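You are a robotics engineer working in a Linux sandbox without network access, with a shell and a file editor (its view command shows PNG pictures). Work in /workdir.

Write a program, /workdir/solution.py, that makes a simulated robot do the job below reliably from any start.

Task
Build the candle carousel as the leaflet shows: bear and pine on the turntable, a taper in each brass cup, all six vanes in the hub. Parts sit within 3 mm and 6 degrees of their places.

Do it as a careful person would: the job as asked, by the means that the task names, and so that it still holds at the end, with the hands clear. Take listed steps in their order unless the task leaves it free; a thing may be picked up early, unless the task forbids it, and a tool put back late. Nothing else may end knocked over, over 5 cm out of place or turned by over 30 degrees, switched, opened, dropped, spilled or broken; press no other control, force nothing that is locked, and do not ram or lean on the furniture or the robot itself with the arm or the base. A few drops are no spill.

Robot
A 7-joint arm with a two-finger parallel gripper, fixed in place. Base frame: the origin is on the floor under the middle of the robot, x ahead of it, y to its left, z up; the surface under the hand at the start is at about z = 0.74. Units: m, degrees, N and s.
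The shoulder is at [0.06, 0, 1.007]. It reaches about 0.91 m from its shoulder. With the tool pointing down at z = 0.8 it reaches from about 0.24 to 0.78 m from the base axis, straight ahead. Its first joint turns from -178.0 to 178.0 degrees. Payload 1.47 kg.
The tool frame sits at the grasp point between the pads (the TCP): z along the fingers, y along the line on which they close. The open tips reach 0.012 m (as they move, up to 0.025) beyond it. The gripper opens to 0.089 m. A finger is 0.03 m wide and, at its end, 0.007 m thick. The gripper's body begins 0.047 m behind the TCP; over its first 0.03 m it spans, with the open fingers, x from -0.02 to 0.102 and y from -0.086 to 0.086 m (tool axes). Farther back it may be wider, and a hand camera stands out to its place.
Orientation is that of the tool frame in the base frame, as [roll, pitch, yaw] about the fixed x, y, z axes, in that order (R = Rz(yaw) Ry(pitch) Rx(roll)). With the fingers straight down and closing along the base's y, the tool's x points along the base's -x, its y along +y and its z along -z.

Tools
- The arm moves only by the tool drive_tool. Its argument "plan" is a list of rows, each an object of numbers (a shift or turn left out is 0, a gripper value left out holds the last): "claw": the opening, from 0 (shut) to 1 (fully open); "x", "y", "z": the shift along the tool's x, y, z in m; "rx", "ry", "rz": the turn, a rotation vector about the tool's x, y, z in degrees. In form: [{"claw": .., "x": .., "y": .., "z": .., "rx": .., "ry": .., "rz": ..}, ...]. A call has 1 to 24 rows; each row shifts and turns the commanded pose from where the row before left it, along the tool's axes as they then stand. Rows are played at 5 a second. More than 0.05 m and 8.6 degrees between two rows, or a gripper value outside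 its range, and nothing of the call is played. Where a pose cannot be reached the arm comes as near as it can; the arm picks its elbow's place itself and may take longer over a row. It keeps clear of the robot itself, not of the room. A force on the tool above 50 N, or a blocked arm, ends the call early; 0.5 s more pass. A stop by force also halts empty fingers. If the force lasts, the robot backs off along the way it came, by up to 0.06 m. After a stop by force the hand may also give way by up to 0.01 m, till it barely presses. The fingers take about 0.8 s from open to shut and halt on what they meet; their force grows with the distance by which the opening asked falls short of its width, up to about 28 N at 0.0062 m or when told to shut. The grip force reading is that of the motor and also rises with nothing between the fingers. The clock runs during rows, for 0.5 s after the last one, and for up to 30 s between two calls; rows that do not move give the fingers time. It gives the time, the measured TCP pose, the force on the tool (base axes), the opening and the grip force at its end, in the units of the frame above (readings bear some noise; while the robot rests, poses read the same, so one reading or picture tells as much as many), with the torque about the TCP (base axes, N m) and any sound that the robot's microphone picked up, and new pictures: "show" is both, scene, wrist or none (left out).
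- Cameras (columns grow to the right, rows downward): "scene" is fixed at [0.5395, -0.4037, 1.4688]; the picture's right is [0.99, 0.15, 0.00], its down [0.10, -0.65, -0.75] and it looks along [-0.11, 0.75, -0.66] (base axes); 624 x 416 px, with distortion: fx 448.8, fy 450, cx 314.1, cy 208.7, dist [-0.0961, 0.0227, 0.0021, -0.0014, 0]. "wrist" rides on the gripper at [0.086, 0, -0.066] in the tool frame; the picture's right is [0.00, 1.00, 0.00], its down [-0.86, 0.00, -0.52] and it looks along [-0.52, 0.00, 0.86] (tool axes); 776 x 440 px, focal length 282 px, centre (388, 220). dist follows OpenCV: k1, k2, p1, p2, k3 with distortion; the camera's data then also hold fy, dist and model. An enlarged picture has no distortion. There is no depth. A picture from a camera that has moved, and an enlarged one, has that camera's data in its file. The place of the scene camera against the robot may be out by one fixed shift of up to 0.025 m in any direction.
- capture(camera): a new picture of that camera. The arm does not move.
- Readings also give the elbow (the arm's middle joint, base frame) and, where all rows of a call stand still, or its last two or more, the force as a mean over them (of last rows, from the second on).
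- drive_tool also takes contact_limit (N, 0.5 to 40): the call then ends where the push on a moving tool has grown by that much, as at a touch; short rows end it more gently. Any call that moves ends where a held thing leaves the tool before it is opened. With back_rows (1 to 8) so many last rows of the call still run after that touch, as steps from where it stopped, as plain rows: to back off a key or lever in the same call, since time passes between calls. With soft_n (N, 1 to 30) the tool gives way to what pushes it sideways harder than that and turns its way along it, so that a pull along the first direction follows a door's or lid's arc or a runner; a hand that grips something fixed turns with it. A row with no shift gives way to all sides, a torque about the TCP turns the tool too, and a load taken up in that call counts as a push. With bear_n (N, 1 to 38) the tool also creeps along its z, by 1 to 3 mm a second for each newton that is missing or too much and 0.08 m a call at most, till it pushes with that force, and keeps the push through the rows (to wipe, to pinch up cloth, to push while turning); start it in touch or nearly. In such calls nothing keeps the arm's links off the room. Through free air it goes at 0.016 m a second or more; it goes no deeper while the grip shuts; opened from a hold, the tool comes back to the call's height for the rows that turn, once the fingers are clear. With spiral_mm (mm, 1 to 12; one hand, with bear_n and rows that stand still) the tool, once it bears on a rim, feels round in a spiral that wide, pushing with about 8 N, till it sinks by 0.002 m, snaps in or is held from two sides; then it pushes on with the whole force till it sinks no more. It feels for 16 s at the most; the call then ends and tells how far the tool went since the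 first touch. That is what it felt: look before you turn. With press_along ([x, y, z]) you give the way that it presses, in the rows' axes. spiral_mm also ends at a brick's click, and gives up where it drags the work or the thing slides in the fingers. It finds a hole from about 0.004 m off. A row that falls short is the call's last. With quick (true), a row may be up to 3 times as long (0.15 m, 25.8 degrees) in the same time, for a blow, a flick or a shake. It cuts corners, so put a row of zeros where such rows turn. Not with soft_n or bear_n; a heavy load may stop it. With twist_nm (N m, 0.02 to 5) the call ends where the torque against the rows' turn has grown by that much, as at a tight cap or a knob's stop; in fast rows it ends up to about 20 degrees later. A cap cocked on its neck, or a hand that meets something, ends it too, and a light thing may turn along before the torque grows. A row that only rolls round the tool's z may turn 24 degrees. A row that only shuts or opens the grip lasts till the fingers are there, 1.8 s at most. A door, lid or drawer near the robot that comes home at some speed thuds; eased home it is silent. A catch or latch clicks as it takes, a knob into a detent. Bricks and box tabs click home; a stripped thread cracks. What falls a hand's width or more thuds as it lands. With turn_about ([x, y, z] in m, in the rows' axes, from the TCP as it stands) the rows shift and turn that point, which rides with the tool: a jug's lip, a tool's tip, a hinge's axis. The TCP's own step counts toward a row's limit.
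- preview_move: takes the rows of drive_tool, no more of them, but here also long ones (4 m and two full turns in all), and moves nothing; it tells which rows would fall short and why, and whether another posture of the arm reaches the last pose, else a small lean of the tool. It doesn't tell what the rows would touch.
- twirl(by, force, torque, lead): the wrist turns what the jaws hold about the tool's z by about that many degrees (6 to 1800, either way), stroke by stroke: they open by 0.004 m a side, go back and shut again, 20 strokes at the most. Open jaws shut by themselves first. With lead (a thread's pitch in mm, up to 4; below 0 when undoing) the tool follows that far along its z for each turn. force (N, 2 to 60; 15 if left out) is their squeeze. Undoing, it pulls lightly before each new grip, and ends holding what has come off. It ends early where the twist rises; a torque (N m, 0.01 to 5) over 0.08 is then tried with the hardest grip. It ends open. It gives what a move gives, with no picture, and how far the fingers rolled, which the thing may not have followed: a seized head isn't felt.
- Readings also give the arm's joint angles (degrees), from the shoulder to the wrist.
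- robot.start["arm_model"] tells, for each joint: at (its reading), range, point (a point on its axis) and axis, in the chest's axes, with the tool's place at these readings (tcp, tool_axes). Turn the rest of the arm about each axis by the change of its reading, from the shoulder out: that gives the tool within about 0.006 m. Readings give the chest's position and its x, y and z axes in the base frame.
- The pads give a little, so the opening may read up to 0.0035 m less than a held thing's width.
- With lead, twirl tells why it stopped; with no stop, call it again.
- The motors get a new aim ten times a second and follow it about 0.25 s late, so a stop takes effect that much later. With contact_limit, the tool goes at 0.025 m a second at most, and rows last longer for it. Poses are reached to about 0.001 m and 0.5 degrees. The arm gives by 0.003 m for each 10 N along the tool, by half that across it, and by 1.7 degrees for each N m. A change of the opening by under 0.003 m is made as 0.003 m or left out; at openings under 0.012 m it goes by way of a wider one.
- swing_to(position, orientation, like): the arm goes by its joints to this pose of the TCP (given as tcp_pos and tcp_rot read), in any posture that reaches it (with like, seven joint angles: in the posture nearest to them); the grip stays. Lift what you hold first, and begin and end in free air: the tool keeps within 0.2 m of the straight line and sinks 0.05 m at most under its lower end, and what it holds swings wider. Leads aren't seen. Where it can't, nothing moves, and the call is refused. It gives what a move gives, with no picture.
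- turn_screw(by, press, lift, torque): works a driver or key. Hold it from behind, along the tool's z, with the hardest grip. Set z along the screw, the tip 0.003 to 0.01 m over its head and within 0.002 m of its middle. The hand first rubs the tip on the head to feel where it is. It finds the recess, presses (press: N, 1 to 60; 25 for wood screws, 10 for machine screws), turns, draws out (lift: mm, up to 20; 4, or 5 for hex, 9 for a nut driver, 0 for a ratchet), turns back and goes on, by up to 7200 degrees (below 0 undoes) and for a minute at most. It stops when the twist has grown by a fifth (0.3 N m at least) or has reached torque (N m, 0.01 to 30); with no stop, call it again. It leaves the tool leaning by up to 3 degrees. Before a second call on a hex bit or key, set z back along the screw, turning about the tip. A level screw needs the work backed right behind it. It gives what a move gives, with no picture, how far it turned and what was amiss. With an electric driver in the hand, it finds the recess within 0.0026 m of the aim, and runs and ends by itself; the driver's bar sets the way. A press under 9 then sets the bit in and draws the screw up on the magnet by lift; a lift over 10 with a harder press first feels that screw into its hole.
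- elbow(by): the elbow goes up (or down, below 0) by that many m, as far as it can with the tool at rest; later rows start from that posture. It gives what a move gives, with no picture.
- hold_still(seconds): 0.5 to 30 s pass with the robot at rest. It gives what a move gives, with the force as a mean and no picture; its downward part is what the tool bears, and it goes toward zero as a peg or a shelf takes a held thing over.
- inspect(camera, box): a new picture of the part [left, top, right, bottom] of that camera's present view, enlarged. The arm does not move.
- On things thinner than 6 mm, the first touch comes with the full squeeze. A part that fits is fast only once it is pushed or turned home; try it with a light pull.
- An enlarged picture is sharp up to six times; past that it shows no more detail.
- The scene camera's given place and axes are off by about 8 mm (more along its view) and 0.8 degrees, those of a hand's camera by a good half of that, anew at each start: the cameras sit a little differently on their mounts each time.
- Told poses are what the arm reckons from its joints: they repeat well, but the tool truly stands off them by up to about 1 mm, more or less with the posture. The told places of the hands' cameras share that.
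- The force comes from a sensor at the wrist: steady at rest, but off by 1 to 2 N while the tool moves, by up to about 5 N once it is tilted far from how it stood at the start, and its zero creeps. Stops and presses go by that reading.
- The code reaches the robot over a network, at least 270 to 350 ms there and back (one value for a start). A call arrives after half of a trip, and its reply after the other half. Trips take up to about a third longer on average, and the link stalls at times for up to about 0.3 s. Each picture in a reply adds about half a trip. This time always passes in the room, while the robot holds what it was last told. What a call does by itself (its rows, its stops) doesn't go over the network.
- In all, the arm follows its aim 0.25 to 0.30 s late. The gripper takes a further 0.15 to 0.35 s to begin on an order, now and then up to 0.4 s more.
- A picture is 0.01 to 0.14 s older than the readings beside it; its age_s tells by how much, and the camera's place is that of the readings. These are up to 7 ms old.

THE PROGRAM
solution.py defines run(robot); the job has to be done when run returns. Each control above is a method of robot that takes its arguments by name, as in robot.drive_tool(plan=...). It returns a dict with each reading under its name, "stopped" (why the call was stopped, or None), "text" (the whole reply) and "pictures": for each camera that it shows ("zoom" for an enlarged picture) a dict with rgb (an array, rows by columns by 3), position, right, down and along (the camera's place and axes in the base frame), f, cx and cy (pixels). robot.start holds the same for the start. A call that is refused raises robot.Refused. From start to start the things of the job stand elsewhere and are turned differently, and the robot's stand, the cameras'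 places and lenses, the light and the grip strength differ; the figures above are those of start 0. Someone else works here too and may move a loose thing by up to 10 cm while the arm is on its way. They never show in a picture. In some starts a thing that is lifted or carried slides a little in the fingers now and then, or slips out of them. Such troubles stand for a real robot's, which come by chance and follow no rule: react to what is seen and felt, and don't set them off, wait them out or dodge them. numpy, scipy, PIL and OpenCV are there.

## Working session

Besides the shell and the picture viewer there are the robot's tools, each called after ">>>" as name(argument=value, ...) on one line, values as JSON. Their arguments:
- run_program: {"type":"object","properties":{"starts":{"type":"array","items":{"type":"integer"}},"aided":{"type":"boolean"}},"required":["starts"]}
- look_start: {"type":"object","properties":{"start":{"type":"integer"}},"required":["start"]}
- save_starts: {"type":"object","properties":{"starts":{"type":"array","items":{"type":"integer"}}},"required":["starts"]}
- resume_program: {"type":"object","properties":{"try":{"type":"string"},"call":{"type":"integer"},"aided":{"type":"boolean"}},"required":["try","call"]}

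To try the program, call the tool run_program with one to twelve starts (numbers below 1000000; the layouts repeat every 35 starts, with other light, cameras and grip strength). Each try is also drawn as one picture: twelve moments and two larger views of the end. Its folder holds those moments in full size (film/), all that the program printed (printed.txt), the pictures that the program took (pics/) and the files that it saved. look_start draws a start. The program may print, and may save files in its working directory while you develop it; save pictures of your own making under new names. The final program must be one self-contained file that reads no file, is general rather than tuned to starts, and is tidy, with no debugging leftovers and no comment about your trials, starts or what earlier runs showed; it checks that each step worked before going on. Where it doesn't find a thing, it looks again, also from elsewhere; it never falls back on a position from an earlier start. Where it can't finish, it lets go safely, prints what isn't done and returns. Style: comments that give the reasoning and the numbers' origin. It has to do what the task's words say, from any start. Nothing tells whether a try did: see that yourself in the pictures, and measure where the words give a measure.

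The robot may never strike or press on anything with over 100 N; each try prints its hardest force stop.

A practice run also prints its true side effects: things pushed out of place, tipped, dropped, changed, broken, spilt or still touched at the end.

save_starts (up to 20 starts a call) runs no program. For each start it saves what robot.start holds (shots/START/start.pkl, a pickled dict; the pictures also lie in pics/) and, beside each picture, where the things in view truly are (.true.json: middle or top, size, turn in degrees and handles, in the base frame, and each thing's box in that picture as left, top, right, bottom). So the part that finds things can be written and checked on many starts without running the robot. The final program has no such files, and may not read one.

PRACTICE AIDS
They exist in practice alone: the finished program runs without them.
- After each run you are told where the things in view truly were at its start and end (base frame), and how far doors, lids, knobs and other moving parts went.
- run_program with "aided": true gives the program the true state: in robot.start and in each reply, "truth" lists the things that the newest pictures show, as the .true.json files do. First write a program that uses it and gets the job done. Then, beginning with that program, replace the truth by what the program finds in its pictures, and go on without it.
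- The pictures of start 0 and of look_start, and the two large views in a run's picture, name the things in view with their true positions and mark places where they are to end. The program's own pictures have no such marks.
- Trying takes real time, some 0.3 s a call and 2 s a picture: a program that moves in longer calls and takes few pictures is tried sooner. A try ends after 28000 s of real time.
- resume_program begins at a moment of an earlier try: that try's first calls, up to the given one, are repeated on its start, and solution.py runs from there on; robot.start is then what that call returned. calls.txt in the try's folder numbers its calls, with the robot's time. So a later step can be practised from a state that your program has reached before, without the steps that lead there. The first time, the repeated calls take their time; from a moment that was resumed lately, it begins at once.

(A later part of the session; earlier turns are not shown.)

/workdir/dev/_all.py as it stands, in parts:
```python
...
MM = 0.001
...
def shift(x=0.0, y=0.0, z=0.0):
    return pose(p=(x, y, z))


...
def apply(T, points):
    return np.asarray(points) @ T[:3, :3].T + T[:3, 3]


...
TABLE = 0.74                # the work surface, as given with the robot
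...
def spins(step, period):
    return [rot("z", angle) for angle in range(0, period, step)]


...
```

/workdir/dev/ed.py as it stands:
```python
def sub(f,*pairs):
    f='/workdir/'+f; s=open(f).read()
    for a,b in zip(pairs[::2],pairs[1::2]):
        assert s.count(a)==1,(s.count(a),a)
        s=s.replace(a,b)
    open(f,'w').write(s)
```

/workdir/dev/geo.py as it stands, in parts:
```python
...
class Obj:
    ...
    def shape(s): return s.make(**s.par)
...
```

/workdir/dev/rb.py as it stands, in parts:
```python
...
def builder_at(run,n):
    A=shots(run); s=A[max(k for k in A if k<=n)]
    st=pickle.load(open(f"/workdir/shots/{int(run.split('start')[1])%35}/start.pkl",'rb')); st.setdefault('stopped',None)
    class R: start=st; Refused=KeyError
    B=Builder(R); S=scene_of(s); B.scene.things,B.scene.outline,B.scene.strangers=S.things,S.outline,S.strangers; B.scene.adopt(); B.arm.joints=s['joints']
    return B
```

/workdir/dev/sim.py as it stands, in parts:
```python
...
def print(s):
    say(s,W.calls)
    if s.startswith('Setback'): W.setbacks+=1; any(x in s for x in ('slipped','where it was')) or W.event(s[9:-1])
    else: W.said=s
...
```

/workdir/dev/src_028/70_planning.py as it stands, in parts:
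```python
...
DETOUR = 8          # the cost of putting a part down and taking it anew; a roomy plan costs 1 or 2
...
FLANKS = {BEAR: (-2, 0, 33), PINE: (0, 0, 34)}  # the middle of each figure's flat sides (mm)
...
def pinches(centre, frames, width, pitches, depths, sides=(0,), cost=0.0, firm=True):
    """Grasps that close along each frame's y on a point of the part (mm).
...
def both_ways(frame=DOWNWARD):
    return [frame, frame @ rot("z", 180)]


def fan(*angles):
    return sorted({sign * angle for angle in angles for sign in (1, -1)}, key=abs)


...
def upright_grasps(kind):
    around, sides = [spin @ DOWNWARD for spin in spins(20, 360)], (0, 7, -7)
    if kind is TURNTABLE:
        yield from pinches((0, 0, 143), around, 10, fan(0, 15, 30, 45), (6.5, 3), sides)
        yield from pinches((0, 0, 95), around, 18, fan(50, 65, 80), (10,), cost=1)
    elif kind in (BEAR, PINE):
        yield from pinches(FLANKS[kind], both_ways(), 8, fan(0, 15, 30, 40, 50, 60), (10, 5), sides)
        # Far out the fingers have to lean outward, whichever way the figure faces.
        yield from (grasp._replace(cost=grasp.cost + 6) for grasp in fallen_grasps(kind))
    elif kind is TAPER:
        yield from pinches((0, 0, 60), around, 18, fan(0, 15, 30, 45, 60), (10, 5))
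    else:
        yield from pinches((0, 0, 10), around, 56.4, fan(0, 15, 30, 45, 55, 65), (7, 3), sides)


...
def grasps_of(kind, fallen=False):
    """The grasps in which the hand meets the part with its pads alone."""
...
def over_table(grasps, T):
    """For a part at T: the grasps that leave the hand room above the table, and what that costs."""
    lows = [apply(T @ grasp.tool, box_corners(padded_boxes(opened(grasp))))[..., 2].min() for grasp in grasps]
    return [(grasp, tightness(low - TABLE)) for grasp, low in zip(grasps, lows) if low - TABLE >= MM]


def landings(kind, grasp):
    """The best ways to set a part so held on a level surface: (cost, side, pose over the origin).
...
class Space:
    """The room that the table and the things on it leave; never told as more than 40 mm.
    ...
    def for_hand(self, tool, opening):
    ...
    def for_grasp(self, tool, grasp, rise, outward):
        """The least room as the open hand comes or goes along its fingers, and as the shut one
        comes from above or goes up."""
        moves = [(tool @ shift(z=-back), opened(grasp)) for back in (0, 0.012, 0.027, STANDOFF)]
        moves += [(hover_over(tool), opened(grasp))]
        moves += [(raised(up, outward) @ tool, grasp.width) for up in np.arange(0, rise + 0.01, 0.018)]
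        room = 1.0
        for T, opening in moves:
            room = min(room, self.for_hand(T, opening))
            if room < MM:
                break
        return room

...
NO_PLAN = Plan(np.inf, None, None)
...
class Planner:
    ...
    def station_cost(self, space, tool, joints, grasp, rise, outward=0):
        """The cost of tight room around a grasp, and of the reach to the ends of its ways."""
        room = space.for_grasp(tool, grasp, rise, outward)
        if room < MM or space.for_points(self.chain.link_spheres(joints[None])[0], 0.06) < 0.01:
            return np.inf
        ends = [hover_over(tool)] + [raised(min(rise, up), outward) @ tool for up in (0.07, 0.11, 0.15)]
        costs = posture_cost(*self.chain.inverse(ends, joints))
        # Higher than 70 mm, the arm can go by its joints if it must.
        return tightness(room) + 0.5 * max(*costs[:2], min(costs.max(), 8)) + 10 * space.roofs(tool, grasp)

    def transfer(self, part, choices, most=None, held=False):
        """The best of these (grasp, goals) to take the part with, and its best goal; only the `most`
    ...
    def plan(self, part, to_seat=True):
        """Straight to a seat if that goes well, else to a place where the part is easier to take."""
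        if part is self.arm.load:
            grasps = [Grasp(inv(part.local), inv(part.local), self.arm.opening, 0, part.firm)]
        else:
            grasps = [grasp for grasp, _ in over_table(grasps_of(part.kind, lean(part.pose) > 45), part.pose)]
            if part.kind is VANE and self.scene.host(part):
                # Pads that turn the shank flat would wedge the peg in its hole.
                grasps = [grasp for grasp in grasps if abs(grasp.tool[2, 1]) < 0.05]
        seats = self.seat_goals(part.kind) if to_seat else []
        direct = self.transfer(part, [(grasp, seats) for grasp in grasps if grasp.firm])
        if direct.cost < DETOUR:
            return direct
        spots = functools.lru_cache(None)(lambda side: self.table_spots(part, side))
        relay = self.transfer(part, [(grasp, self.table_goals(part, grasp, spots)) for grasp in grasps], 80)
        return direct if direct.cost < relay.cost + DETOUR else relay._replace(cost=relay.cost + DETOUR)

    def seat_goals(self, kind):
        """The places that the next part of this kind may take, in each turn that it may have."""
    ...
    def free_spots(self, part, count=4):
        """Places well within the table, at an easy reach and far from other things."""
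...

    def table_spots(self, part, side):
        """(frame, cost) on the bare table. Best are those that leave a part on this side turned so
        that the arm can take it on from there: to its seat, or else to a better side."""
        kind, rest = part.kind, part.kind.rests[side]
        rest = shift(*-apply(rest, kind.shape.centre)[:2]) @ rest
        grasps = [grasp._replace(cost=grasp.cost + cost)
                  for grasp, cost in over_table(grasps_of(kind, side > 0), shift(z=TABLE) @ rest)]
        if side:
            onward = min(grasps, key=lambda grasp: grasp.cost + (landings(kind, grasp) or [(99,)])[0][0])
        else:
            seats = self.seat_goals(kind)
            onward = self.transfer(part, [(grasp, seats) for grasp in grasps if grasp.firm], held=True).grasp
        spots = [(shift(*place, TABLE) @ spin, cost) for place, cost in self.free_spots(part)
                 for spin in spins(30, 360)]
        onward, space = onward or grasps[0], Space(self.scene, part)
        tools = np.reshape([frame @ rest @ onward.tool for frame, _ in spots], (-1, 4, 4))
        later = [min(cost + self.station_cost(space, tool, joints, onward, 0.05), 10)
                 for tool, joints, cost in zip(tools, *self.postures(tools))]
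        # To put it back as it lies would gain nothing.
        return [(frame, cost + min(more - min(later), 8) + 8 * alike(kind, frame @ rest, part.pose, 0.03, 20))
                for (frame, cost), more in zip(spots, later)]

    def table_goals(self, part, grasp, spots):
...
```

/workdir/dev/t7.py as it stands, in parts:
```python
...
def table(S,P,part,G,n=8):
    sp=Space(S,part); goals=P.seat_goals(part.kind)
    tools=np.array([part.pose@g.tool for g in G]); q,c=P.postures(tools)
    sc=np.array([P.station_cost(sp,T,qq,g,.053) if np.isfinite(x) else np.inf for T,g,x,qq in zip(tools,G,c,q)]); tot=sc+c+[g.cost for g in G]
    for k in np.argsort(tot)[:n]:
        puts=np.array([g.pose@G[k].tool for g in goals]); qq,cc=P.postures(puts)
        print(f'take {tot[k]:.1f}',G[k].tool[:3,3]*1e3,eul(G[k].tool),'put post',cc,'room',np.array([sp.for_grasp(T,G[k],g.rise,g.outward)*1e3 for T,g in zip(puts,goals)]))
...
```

```bash
cd /workdir && cat src/90_builder.py
```

```text
# ---------------------------------------------------------------------------
# Building
# ---------------------------------------------------------------------------

# The force reading is off by 1 to 2 N on the move, so a touch counts from twice that.
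TOUCH = 4
# Where to try (mm, along and across the camera's line of sight) if a part lands on its seat's
# rim: the tightest fit, a figure's, has 1.3 mm of play, and a picture tells least along its sight.
TRIES = ((0, 0), (0, 0), (1.3, 0), (-1.3, 0), (0, 1.3), (0, -1.3), (2.6, 0), (-2.6, 0))
# Thirteen parts, some taken twice, and room for mishaps; so many rounds in vain end the work.
ROUNDS, PATIENCE = 80, 18
# Of the task's 6 degrees, 2 are kept for the error in measuring how a figure is turned.
CROOKED = 4


class Builder:
    def __init__(self, robot):
        self.arm, self.scene = Arm(robot), Scene()
        self.planner = Planner(self.arm, self.scene)
        self.lookout = Lookout(robot, self.planner)
        # A refused call, or a fit that has too little to go on, is a setback like any other.
        self.setbacks = (Setback, robot.Refused, ValueError)

    def build(self):
        """Work through the leaflet; after any setback, look at everything anew."""
        known, idle = False, 0
        for _ in range(ROUNDS):
            idle += 1
            if idle > PATIENCE:
                return
            try:
                if self.arm.load:
                    self.deliver(to_seat=False)
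                if not known:
                    self.rise()
                    self.lookout.survey()
                    known = True
                if self.scene.undone():
                    idle *= not self.advance(self.scene.undone()[0])
                    continue
                self.lookout.audit()
                if not self.scene.undone():
                    return
            except self.setbacks as setback:
                print(f"Setback: {setback}.")
                known = False

    def rise(self):
        """Lift the empty hand to the survey's height, in the upright posture that plans count on."""
        arm, chain = self.arm, self.arm.chain
        if not self.scene.things:
            arm.move(shift(z=max(0, 1.1 - arm.aim[2, 3])) @ arm.aim)
        azimuth = self.planner.bearing(arm.pose[:3, 3])[0]
        tool = (shift(*chain.shoulder[:2], 1.1) @ rot("z", azimuth) @ shift(0.45)
                @ pointing_down(np.clip(-np.degrees(arm.joints[6]), -120, 120)))
        if self.scene.things:
            self.planner.travel(tool)
        else:
            arm.swing(tool, chain.inverse(tool)[0][0])
        # Nearly shut, the fingers hide the least of the picture.
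        arm.grip(0.02)

    def advance(self, kind):
        """Move one part for this step. Tells whether it is now built in."""
        part = self.choose(kind)
        views = self.lookout.study(part)
        if not part.parent:
            self.carry(part, views, to_seat=part.kind is kind)
        if part.parent and part.kind in (BEAR, PINE):
            self.true_up(part)
        return part.parent is not None

    def carry(self, part, views, to_seat):
        """Take a part to its seat if that is asked and can be done, or else to a better place."""
        plan = self.planner.plan(part, to_seat)
        if plan.grasp is None:
            self.push(part, views)
            return
        tool = part.pose @ plan.grasp.tool
        with self.planner.attempt(tool):
            self.take(part, plan.grasp, views)
            self.deliver(to_seat)
        if plan.goal.home and not part.parent:
            self.planner.shunned.append(tool)

    def true_up(self, figure):
        """A foot that brushes its ring spins the turntable under the figure, by 1.5 degrees for each
        millimetre. So measure its heading from close by, and set it in anew if that is poor."""
        for _ in range(2):
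            views, parent, seat = self.lookout.study(figure), figure.parent, figure.seat
            if parent and figure.misfit(parent.pose @ seat)[1] < CROOKED:
                return
            figure.attach(None)
            if self.planner.plan(figure).grasp is None:
                figure.attach(parent, seat)
                return
            self.carry(figure, views, to_seat=True)
            if not figure.parent:
                return

    def choose(self, kind):
        """The part of this kind that is easiest to take, or else another that is in its way."""
        parts = self.scene.loose(kind)
        if not parts:
            raise Setback(f"no loose {kind.name} is to be seen")
        free = [part for part in parts if not self.scene.lying_on(part)]
        plans, space = [self.planner.plan(part) for part in free], Space(self.scene, *free)
        # What the hub's vanes will come to hang over goes first.
        costs = [plan.cost - 100 * bool(plan.grasp and space.roofs(part.pose @ plan.grasp.tool, plan.grasp))
                 for part, plan in zip(free, plans)]
        if min(costs, default=np.inf) < np.inf:
            return free[np.argmin(costs)]
        # Clear away what lies on them, else draw one out from under it, else make room beside them.
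        tree = cKDTree(np.vstack([part.cloud for part in parts]))
        near = [other for step in STEPS if step is not kind for other in self.scene.loose(step)
                if tree.query(other.cloud)[0].min() < 0.04]
        covers = [cover for part in parts for cover in self.scene.lying_on(part)]
        return next((part for part in covers + parts + near
                     if self.planner.plan(part, to_seat=part.kind is kind).grasp),
                    min(covers + parts, key=lambda part: bool(self.scene.host(part))))

    def push(self, part, views):
        """Push a part that leaves the pads no room into the open, with the shut fingertips."""
        arm, name, before = self.arm, part.kind.name, part.centre
        strokes = [] if self.scene.host(part) else itertools.islice(self.planner.strokes(part), 0, 40, 3)
        for stroke in strokes:
            tool = self.planner.push_start(part, stroke)
            if tool is not None:
                break
        else:
            raise Setback(f"there is no way to take the {name}")
        arm.grip(0)
        with self.planner.attempt(tool):
            self.planner.travel(shift(z=0.05) @ tool, tool)
            views.append(self.lookout.picture(part.corners))
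            if not self.lookout.confirm(part, views) or np.linalg.norm(part.centre - before) > 3 * MM:
                raise Setback(f"the {name} is not where it was")
            # The parts weigh under a newton, so anything that can be felt is a jam.
            blocked = (arm.move(tool, 5 * MM, contact_limit=TOUCH)
                       or arm.move(shift(*stroke) @ tool, 4 * MM, contact_limit=TOUCH))
            arm.move(shift(*0.05 * UP - 3 * MM * unit(stroke)) @ arm.aim, 0.01)
            if blocked:
                self.planner.jams.append((before, unit(stroke)))
                raise Setback(f"the {name} cannot be pushed that way")
        part.put(shift(*stroke - 6 * MM * unit(stroke)) @ part.pose)

    def take(self, part, grasp, views):
        arm, name, planned = self.arm, part.kind.name, part.pose @ grasp.tool
        arm.grip(opened(grasp))
        self.planner.travel(hover_over(planned), planned)
        views.append(self.lookout.picture(part.corners))
        if not self.lookout.confirm(part, views) or gap(planned, part.pose @ grasp.tool)[0] > 6 * MM:
            raise Setback(f"the {name} is not where it was")
        tool = part.pose @ grasp.tool
        arm.move(tool @ shift(z=-STANDOFF))
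        arm.move(tool, 5 * MM, contact_limit=1.5 * TOUCH)
        miss = (inv(arm.pose) @ tool)[:3, 3]
        if np.linalg.norm(miss) > 2.5 * MM:
            self.draw_back(tool)
            raise Setback(f"something was in the way to the {name}")
        arm.grip(0)
        if not 0.55 * grasp.width < arm.opening < grasp.width + 2.5 * MM:
            arm.grip(max(opened(grasp), arm.opening + GAP))
            self.draw_back(tool)
            raise Setback(f"the fingers did not shut on the {name}")
        by_shank = part.kind is VANE and abs(grasp.tool[0, 1]) < 0.5
        hold = shift(miss[0], 0, miss[2]) @ inv(squared(grasp.tool, arm.opening) if by_shank else grasp.tool)
        self.lift(part, hold)
        # A vane only stays put in the fingers within about 11 degrees of flat on its shank.
        part.firm = grasp.firm and (part.kind is not VANE or abs(part.local[1, 1]) > 0.98)

    def lift(self, part, hold):
        """Lift a part that has just been gripped, and see that it alone has come up."""
        arm, host, rise = self.arm, self.scene.host(part), shift(z=lift_height(part))
        gripped = eased = arm.aim
        if host and part.kind is VANE:
            # Its blade's weight cocks the peg by 5 degrees; set upright, it slides out freely.
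            peg = part.pose @ shift(z=-6 * MM)
            eased = peg @ rot("y", -4) @ inv(peg) @ gripped
        self.scene.things.remove(part)
        part.parent, part.local, part.firm = arm, hold, False
        arm.load, self.lookout.expected_hold = part, hold
        if not arm.follow([eased, *between(eased, rise @ eased, 5 * MM)], contact_limit=2.5 * TOUCH):
            view = self.lookout.picture(part.corners)
            self.lookout.check_hold(view)
            if not (host and self.lookout.came_along(host, view, rise @ eased @ inv(gripped))):
                return
        arm.move(gripped, 3 * MM, contact_limit=TOUCH)
        self.let_go()
        raise Setback(f"the {part.kind.name} is caught on something")

    def draw_back(self, tool):
        """Back along the fingers and then up, as far as the arm reaches."""
        poses = np.array([*between(self.arm.aim, tool @ shift(z=-STANDOFF), 8 * MM), hover_over(tool)])
        self.arm.follow(poses[self.arm.chain.inverse(poses, self.arm.joints)[1] > -90])

    def let_go(self, parent=None, seat=None):
        part, self.arm.load = self.arm.load, None
        part.attach(parent, seat)
        self.scene.things.append(part)
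        self.arm.grip(self.arm.opening + 2 * GAP)
        self.draw_back(self.arm.aim)

    def deliver(self, to_seat):
        """Bring the held part to a seat, planning anew whenever that has moved; else put it down."""
        part = self.arm.load
        for count in range(6):
            goal = self.planner.plan(part, to_seat and count < 5).goal
            if goal is None:
                raise Setback(f"there is no place for the {part.kind.name}")
            tool = goal.pose @ inv(part.local)
            with self.planner.attempt(tool):
                if goal.home is None:
                    return self.put_down(tool, goal.rise)
                if self.approach(goal):
                    return self.insert(goal)
            if nearly(tool, self.over(goal, 0)):
                self.planner.shunned.append(tool)

    def put_down(self, tool, rise):
        part = self.arm.load
        self.planner.travel(shift(z=rise) @ tool, tool)
        self.arm.move(shift(z=-MM) @ tool, 2.5 * MM, contact_limit=TOUCH)
        self.let_go()
        # It now falls onto the side that is nearest to how it was held, keeping its heading.
        rest = max(part.kind.rests, key=lambda T: T[2, :3] @ part.pose[2, :3])
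        rest = rot("z", heading(part.pose @ inv(rest))) @ rest
        part.put(shift(*(part.centre - apply(rest, part.kind.shape.centre))[:2], TABLE) @ rest)

    def place_of(self, goal):
        """The goal's pose as its parent now stands."""
        return goal.home[0].pose @ goal.home[1] @ goal.spin

    def over(self, goal, rise):
        """The tool pose that holds the part so high over its seat."""
        place = self.place_of(goal)
        along_seat = min(rise, self.arm.load.kind.entry)
        return (raised(rise, goal.outward) @ shift(z=-along_seat) @ place @ shift(z=along_seat)
                @ inv(self.arm.load.local))

    def aim_at(self, goal, views):
        """Look at the part and its seat together. Tells whether both are still as planned."""
        part, parent = self.arm.load, goal.home[0]
        around = np.linalg.norm(parent.cloud - goal.pose[:3, 3], axis=1) < part.kind.shape.radius + 0.045
        views.append(self.lookout.picture(np.r_[part.corners, parent.cloud[around]]))
        before = self.over(goal, 0)
        self.lookout.check_hold(views[-1])
        return self.lookout.confirm(parent, views) and nearly(before, self.over(goal, 0))

    def approach(self, goal):
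        """Come down over the seat in stages, with a look at each: someone may move the carousel.
        Tells whether the part now hangs just over its seat."""
        arm, low, planned = self.arm, self.arm.load.kind.entry + 0.01, self.over(goal, 0)
        rises = np.linspace(goal.rise, low, 2 + int((goal.rise - low) / 0.07))
        rises = rises[self.planner.reach([self.over(goal, rise) for rise in rises], planned)[1] > 1]
        if not len(rises):
            return False
        high, views = self.over(goal, rises[0]), []
        self.planner.travel(high, planned)
        self.lookout.find_carousel(goal.home[0])
        if not nearly(planned, self.over(goal, 0)):
            return False
        if not nearly(high, arm.pose):
            self.planner.travel(high, planned)
        for rise in rises:
            blocked = rise < rises[0] and arm.move(self.over(goal, rise), 5 * MM, contact_limit=TOUCH)
            if blocked or not self.aim_at(goal, views):
                arm.move(high, 0.02)
                self.lookout.find_carousel(goal.home[0])
                return False
        return True

    def insert(self, goal):
        """Lower the part into its seat by touch, let go, and see that it sits there."""
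        arm, part, (parent, seat) = self.arm, self.arm.load, goal.home
        entry, sight = part.kind.entry, rot("z", heading(arm.pose))
        for along, across in TRIES:
            aside = shift(*apply(sight, (along * MM, across * MM, 0)))
            arm.settle(aside @ self.over(goal, entry + 3 * MM))
            # Rows of 1.5 mm go at 7.5 mm/s; a stop comes 0.25 s late, which adds about 6 N.
            down = (self.over(goal, -2 * MM) - self.over(goal, entry + 3 * MM))[:3, 3]
            arm.move(shift(*down) @ arm.aim, 1.5 * MM, contact_limit=TOUCH)
            # On the rim, the part would stand as high as its entry: 5.7 mm for a figure, more for others.
            if (inv(self.place_of(goal)) @ part.pose)[2, 3] < max(2.8 * MM, entry / 3):
                break
            arm.move(self.over(goal, entry + 0.01), 4 * MM)
            if not self.aim_at(goal, []):
                arm.move(shift(z=0.02) @ arm.aim, 0.01)
                raise Setback(f"the seat of the {part.kind.name} has moved")
        else:
            raise Setback(f"the {part.kind.name} does not go into its seat")
        part.put(self.place_of(goal))
        self.let_go(parent, seat)
        views = [self.lookout.picture(np.r_[part.corners, apply(part.pose, level(circle(0.045, 8), 0))])]
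        self.scene.refit(parent, views)
        if self.scene.refit(part, views).support < 0.55 or not part.sits_in(parent, seat):
            self.lookout.study(part)

    def finish(self):
        """Leave the hand empty and clear of everything, and tell what is not done."""
        for step in (self.lower_load, self.rise):
            try:
                step()
            except self.setbacks as setback:
                print(f"Setback: {setback}.")
        undone = [kind.name for kind in self.scene.undone()]
        print(f"Not built in: {', '.join(undone)}." if undone else "The carousel is built.")

    def lower_load(self):
        """Put a part that is still held on the table, or at least lower it onto what is below."""
        try:
            if self.arm.load:
                self.deliver(to_seat=False)
        finally:
            if self.arm.load:
                drop = self.arm.load.corners[:, 2].min() - TABLE
                self.arm.move(shift(z=-drop) @ self.arm.aim, 3 * MM, contact_limit=TOUCH)
                self.let_go()


def nearly(A, B):
    """Whether a tool pose is so near to another that the room planned for it still holds."""
    return bool(np.all(np.less(gap(A, B), (8 * MM, 8))))


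def run(robot):
    builder = Builder(robot)
    builder.build()
    builder.finish()
```

```bash
cd /workdir && dev/py - <<'EOF'
from ed import sub
sub('src/70_planning.py',
'''        yield from pinches(FLANKS[kind], both_ways(), 8, fan(0, 15, 30, 40, 50, 60), (10, 5), sides)
''',
'''        # At a far ring, little lies between too upright to clear the shaft and too flat to be reached.
        yield from pinches(FLANKS[kind], both_ways(), 8, fan(0, 15, 30, 33, 40, 50, 60), (10, 5),
                           fan(0, 7, 10))
''',
'''            room = min(room, self.for_hand(T, opening))
            if room < MM:
                break
''',
'''            room = min(room, self.for_hand(T, opening))
            if room < 0:
                break
''',
'''        room = space.for_grasp(tool, grasp, rise, outward)
        if room < MM or''',
'''        # A part never sits in the fingers quite as planned; 1 mm of grace keeps its plan good.
        room = space.for_grasp(tool, grasp, rise, outward) + MM * bool(self.arm.load)
        if room < MM or''',
'''        spots = functools.lru_cache(None)(lambda side: self.table_spots(part, side))
        relay = self.transfer(part, [(grasp, self.table_goals(part, grasp, spots)) for grasp in grasps], 80)
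        return direct if direct.cost < relay.cost + DETOUR else relay._replace(cost=relay.cost + DETOUR)
''',
'''        onward = functools.lru_cache(None)(lambda side: self.onward(part, side))
        spots = functools.lru_cache(None)(lambda side: self.table_spots(part, side, onward(side).grasp))
        relay = self.transfer(part, [(grasp, self.table_goals(part, grasp, spots)) for grasp in grasps], 80)
        # What is awkward about the seat itself will be just as awkward after the detour.
        relay = relay._replace(cost=relay.cost + DETOUR + min(onward(0).cost, 3 * DETOUR))
        return direct if direct.cost < relay.cost else relay

    def onward(self, part, side):
        """How a part on this side is best taken from the bare table: to its seat, or to a better side."""
        kind, rest = part.kind, shift(z=TABLE) @ part.kind.rests[side]
        grasps = [grasp._replace(cost=grasp.cost + cost)
                  for grasp, cost in over_table(grasps_of(kind, side > 0), rest)]
        if side:
            best = min(grasps, key=lambda grasp: grasp.cost + (landings(kind, grasp) or [(99,)])[0][0])
            return NO_PLAN._replace(grasp=best)
        seats = self.seat_goals(kind)
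        plan = self.transfer(part, [(grasp, seats) for grasp in grasps if grasp.firm], held=True)
        return plan._replace(grasp=plan.grasp or grasps[0])
''',
'''    def table_spots(self, part, side):
        """(frame, cost) on the bare table. Best are those that leave a part on this side turned so
        that the arm can take it on from there: to its seat, or else to a better side."""
        kind, rest = part.kind, part.kind.rests[side]
        rest = shift(*-apply(rest, kind.shape.centre)[:2]) @ rest
        grasps = [grasp._replace(cost=grasp.cost + cost)
                  for grasp, cost in over_table(grasps_of(kind, side > 0), shift(z=TABLE) @ rest)]
        if side:
            onward = min(grasps, key=lambda grasp: grasp.cost + (landings(kind, grasp) or [(99,)])[0][0])
        else:
            seats = self.seat_goals(kind)
            onward = self.transfer(part, [(grasp, seats) for grasp in grasps if grasp.firm], held=True).grasp
        spots = [(shift(*place, TABLE) @ spin, cost) for place, cost in self.free_spots(part)
                 for spin in spins(30, 360)]
        onward, space = onward or grasps[0], Space(self.scene, part)
''',
'''    def table_spots(self, part, side, onward):
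        """(frame, cost) on the bare table. Best are those that leave a part on this side turned so
        that the arm can take it from there with the onward grasp."""
        kind, rest, space = part.kind, part.kind.rests[side], Space(self.scene, part)
        rest = shift(*-apply(rest, kind.shape.centre)[:2]) @ rest
        spots = [(shift(*place, TABLE) @ spin, cost) for place, cost in self.free_spots(part)
                 for spin in spins(30, 360)]
''')
sub('src/90_builder.py',
'''        if plan.goal.home and not part.parent:
            self.planner.shunned.append(tool)
''',
'''        if plan.goal.home and not part.parent:
            self.planner.shunned += [tool, plan.goal.pose @ plan.grasp.hold]
''')
EOF
awk 'length>110{print FILENAME": "FNR}' src/*.py; cat dev/rb.py; cat dev/build.sh; cat dev/py
```

```text
from ov import *
def builder_at(run,n):
    A=shots(run); s=A[max(k for k in A if k<=n)]
    st=pickle.load(open(f"/workdir/shots/{int(run.split('start')[1])%35}/start.pkl",'rb')); st.setdefault('stopped',None)
    class R: start=st; Refused=KeyError
    B=Builder(R); S=scene_of(s); B.scene.things,B.scene.outline,B.scene.strangers=S.things,S.outline,S.strangers; B.scene.adopt(); B.arm.joints=s['joints']
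    return B
#!/bin/sh
# dev/build.sh [extra files...]  -> solution.py (no argument: final)
cd /workdir; cat src/*.py "$@" > solution.py; python3 -m py_compile solution.py && wc -l solution.py
#!/bin/sh
cd /workdir/dev; PYTHONPATH=/workdir/dev:$PYTHONPATH exec python3 "$@"
```

```bash
cd /workdir && dev/build.sh dev/spy.py && cat > dev/u1.py <<'EOF'
from rb import *
import time
for run,n in (('028_start333',155),('028_start331',168)):
    B=builder_at(run,n)
    for t in B.scene.things:
        if t.kind.name=='pine':
            t0=time.time(); p=B.planner.plan(t)
            print(run,t.parent, round(p.cost,2), p.goal.home is not None if p.goal else None, np.round(p.grasp.tool[:3,3]*1000,1), round(np.degrees(np.arccos(-p.grasp.tool[2,2])),1), round(time.time()-t0,1))
EOF
dev/py u1.py; (OMP_NUM_THREADS=1 timeout 560 dev/py sim.py 16 18 > dev/s0.txt 2>&1 & OMP_NUM_THREADS=1 timeout 560 dev/py sim.py 11 5 > dev/s1.txt 2>&1; wait); tail -20 dev/s0.txt dev/s1.txt
```

```text
2946 solution.py
028_start333 None 1.84 True [19.2  0.  45.1] 33.0 3.3
028_start331 None 2.03 True [18.5  0.  46.1] 30.0 1.9tail: option used in invalid context -- 2
```

```bash
cd /workdir && tail -n 12 dev/s0.txt; tail -n 12 dev/s1.txt; cat dev/spy.py | head -90
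```

```text
16 OK calls526 pics171 relays1 mv0 sl0 sb0 q2:-45 124s
18 OK calls515 pics173 relays1 mv0 sl0 sb0 q2:-26 196s
11 OK calls550 pics183 relays3 mv0 sl0 sb0 q2:-44 196s
5 OK calls597 pics189 relays3 mv0 sl0 sb0 q2:-22 132s


# ---- development logging ----
import pickle, traceback, time, sys
np.set_printoptions(precision=1,suppress=True,linewidth=200)
LOG=open('log.txt','w',buffering=1); STATE=dict(n=0,clock=0,truth=[],shots=[],depth=0)
def log(*a): LOG.write(' '.join(str(x) for x in a)+'\n')
def eul(T): return Rotation.from_matrix(T[:3,:3]).as_euler('xyz',degrees=True)
def ps(T): return f"{(T[:3,3]*1e3).round(1).tolist()} {eul(T).round(1).tolist()}"
TN={'vane':'carousel vane','candle block':'block','vane holder':'holder'}
def versus(kind,T):
    c=apply(T,kind.shape.centre if kind is not TAPER else (0,0,.0425)); t=[t for t in STATE['truth'] if TN.get(kind.name,kind.name) in t['name']]
    if not t: return ''
    t=min(t,key=lambda t:np.linalg.norm(c-t['centre']))
    return f"TRUTH d{(c-t['centre'])*1e3} yaw {wrap(heading(T)-t['yaw'],kind.period or 1):.0f} tilt {lean(T):.0f}/{t['tilt']}"
class Spy:
    def __init__(s,robot): s.robot=robot; s.start=robot.start; s.Refused=robot.Refused
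    def __getattr__(s,name):
        def call(**kw):
            STATE['n']+=1; n=STATE['n']
            try: r=getattr(s.robot,name)(**kw)
            except s.Refused as e:
                log(f'      #{n} {name} REFUSED {e}'); raise
            if r.get('truth'): STATE['truth']=r['truth']
            if 'tcp_pos' in r:
                STATE['clock']=r['clock']
                log(f"      #{n} {name[:5]} t{r['clock']} n{len(kw.get('plan',[]))} {r['tcp_pos']} {r['tcp_rot']} w{r['width']} F{r['wrist_force']} q{[round(x) for x in r['joint angles']]} {r['text'][:r['text'].find('clock')][:200]!r}"+(f" SOUND {r['text'][r['text'].find('sound'):][:80]!r}" if 'sound' in r['text'] else ''))
            else: log(f"      #{n} {name} {kw.get('box')}")
            return r
        return call
def trace(cls,name,before=None,after=None):
    f=getattr(cls,name)
    def g(self,*a,**k):
        t0=time.process_time(); x=before(self,*a,**k) if before else None
        r=f(self,*a,**k)
        if after: after(self,r,x,time.process_time()-t0,*a,**k)
        return r
    setattr(cls,name,g)
def dump(): pickle.dump(STATE['shots'],open('shots.pkl','wb'))
def snapshot(self,v,x,dt,*a,**k):
    L=self.arm.load
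    STATE['shots'].append(dict(n=STATE['n'],tool=v.tool,opening=self.arm.opening,lens=self.lens.correction,hue=self.lens.table_hue,told=v.told,f=v.f,centre=v.centre,outline=self.scene.outline,strangers=self.scene.strangers,
        things=[(t.kind.name,t.pose,t.parent is not None) for t in self.scene.things],load=L and (L.kind.name,L.local,self.expected_hold),truth=STATE['truth'],joints=self.arm.joints))
trace(Lookout,'picture',after=snapshot)
def refitted(self,F,T0,dt,thing,views):
    log(f"    refit {thing.kind.name} s{F.support:.2f} seen{F.seen:.1f}/{len(views)} moved {(F.pose-T0)[:3,3]*1e3} {gap(F.pose,T0)[1]:.1f}deg",
        f"misfit {thing.misfit(thing.parent.pose@thing.seat)[0]*1e3:.1f}mm {thing.misfit(thing.parent.pose@thing.seat)[1]:.1f}deg" if thing.parent else '',versus(thing.kind,F.pose),f'{dt:.1f}s')
trace(Scene,'refit',lambda s,t,v:t.pose,refitted)
trace(Scene,'reconsider',after=lambda s,F,x,dt,t,f,top:log(f"  reconsider {t.kind.name} {f.support:.2f}->{F.support:.2f} {versus(t.kind,F.pose)} {dt:.0f}s"))
trace(Scene,'search',lambda s,*a:len(s.things),lambda s,r,n,dt,kind,top,e:log(f"    search {kind.name} effort{e} +{len(s.things)-n} {dt:.0f}s",[ps(t.pose) for t in s.things[n:]]))
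def held(self,r,x,dt,view):
    L=self.arm.load; F=fit(L.kind.shape,L.pose,[type('V',(View,),{'__init__':lambda s:s.__dict__.update(view.__dict__,own=view.own[:1])})()],reaches=(),others=self.scene.bodies())
    D=L.local@inv(x); log(f"    hold {L.kind.name} s{F.support:.2f} seen{F.seen:.2f} vs expected {ps(D)} {'SLID' if x is not self.expected_hold else ''} {versus(L.kind,L.pose)}")
trace(Lookout,'check_hold',lambda s,v:s.expected_hold,held)
def planned(self,P,x,dt,part,*a,**k):
    log(f"    plan {part.kind.name} cost {P.cost:.1f} {dt:.1f}s",*(() if P.grasp is None else (f"grasp {ps(P.grasp.tool)} w{P.grasp.width*1e3:.1f}",'seat' if P.goal.home else 'TABLE',ps(P.goal.pose))))
trace(Planner,'plan',after=planned)
trace(Lookout,'calibrate',after=lambda s,r,x,dt,v:log('  calibrated',ps(s.lens.correction),s.scene.one(BASE) and versus(BASE,s.scene.one(BASE).pose)))
trace(Lookout,'calibrate_near',after=lambda s,r,x,dt:log('  calibrated near',ps(s.lens.correction)))
trace(Lookout,'survey',lambda s:log('SURVEY t',STATE['clock']),lambda s,r,x,dt:(dump(),log(f'  surveyed {dt:.0f}s missing',[k.name for k in s.scene.missing()],'strangers',len(s.scene.strangers)//10)))
trace(Lookout,'audit',lambda s:log('  AUDIT'))
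trace(Lookout,'find_carousel',lambda s,c:log('  find_carousel'))
trace(Lookout,'study',lambda s,t:log('  study',t.kind.name,ps(t.pose)))
trace(Builder,'advance',lambda s,k:log('STEP',k.name,'t',STATE['clock'],'call',STATE['n']),lambda s,r,x,dt,k:(dump(),log('  built' if r else '  NOT built',f'{dt:.0f}s cpu')))
for _n in ('take','approach','insert','put_down'): trace(Builder,_n,lambda s,*a,_n=_n:log('  '+_n))
def went(self,r,x,dt,goal,step=0,**k):
    if step==1.5*MM: log(f"  lowered: touched {r} short {(self.pose-goal)[:3,3]*1e3}")
trace(Arm,'move',after=went)
trace(Arm,'settle',after=lambda s,r,x,dt,g:log(f"    settled {(s.pose-g)[:3,3]*1e3} {gap(s.pose,g)[1]:.1f}deg"))
_print=print
def print(*a): log('PRINT',*a,'t',STATE['clock'],'call',STATE['n']); str(a[0]).startswith('Setback') or _print(*a)
_run=run
def run(robot):
    try: _run(Spy(robot))
    except Exception: log(traceback.format_exc()); _print('CRASH',traceback.format_exc()[-300:])
    dump()
```

```bash
cd /workdir && cp -r src dev/src_029
```

```text
(no output)
```

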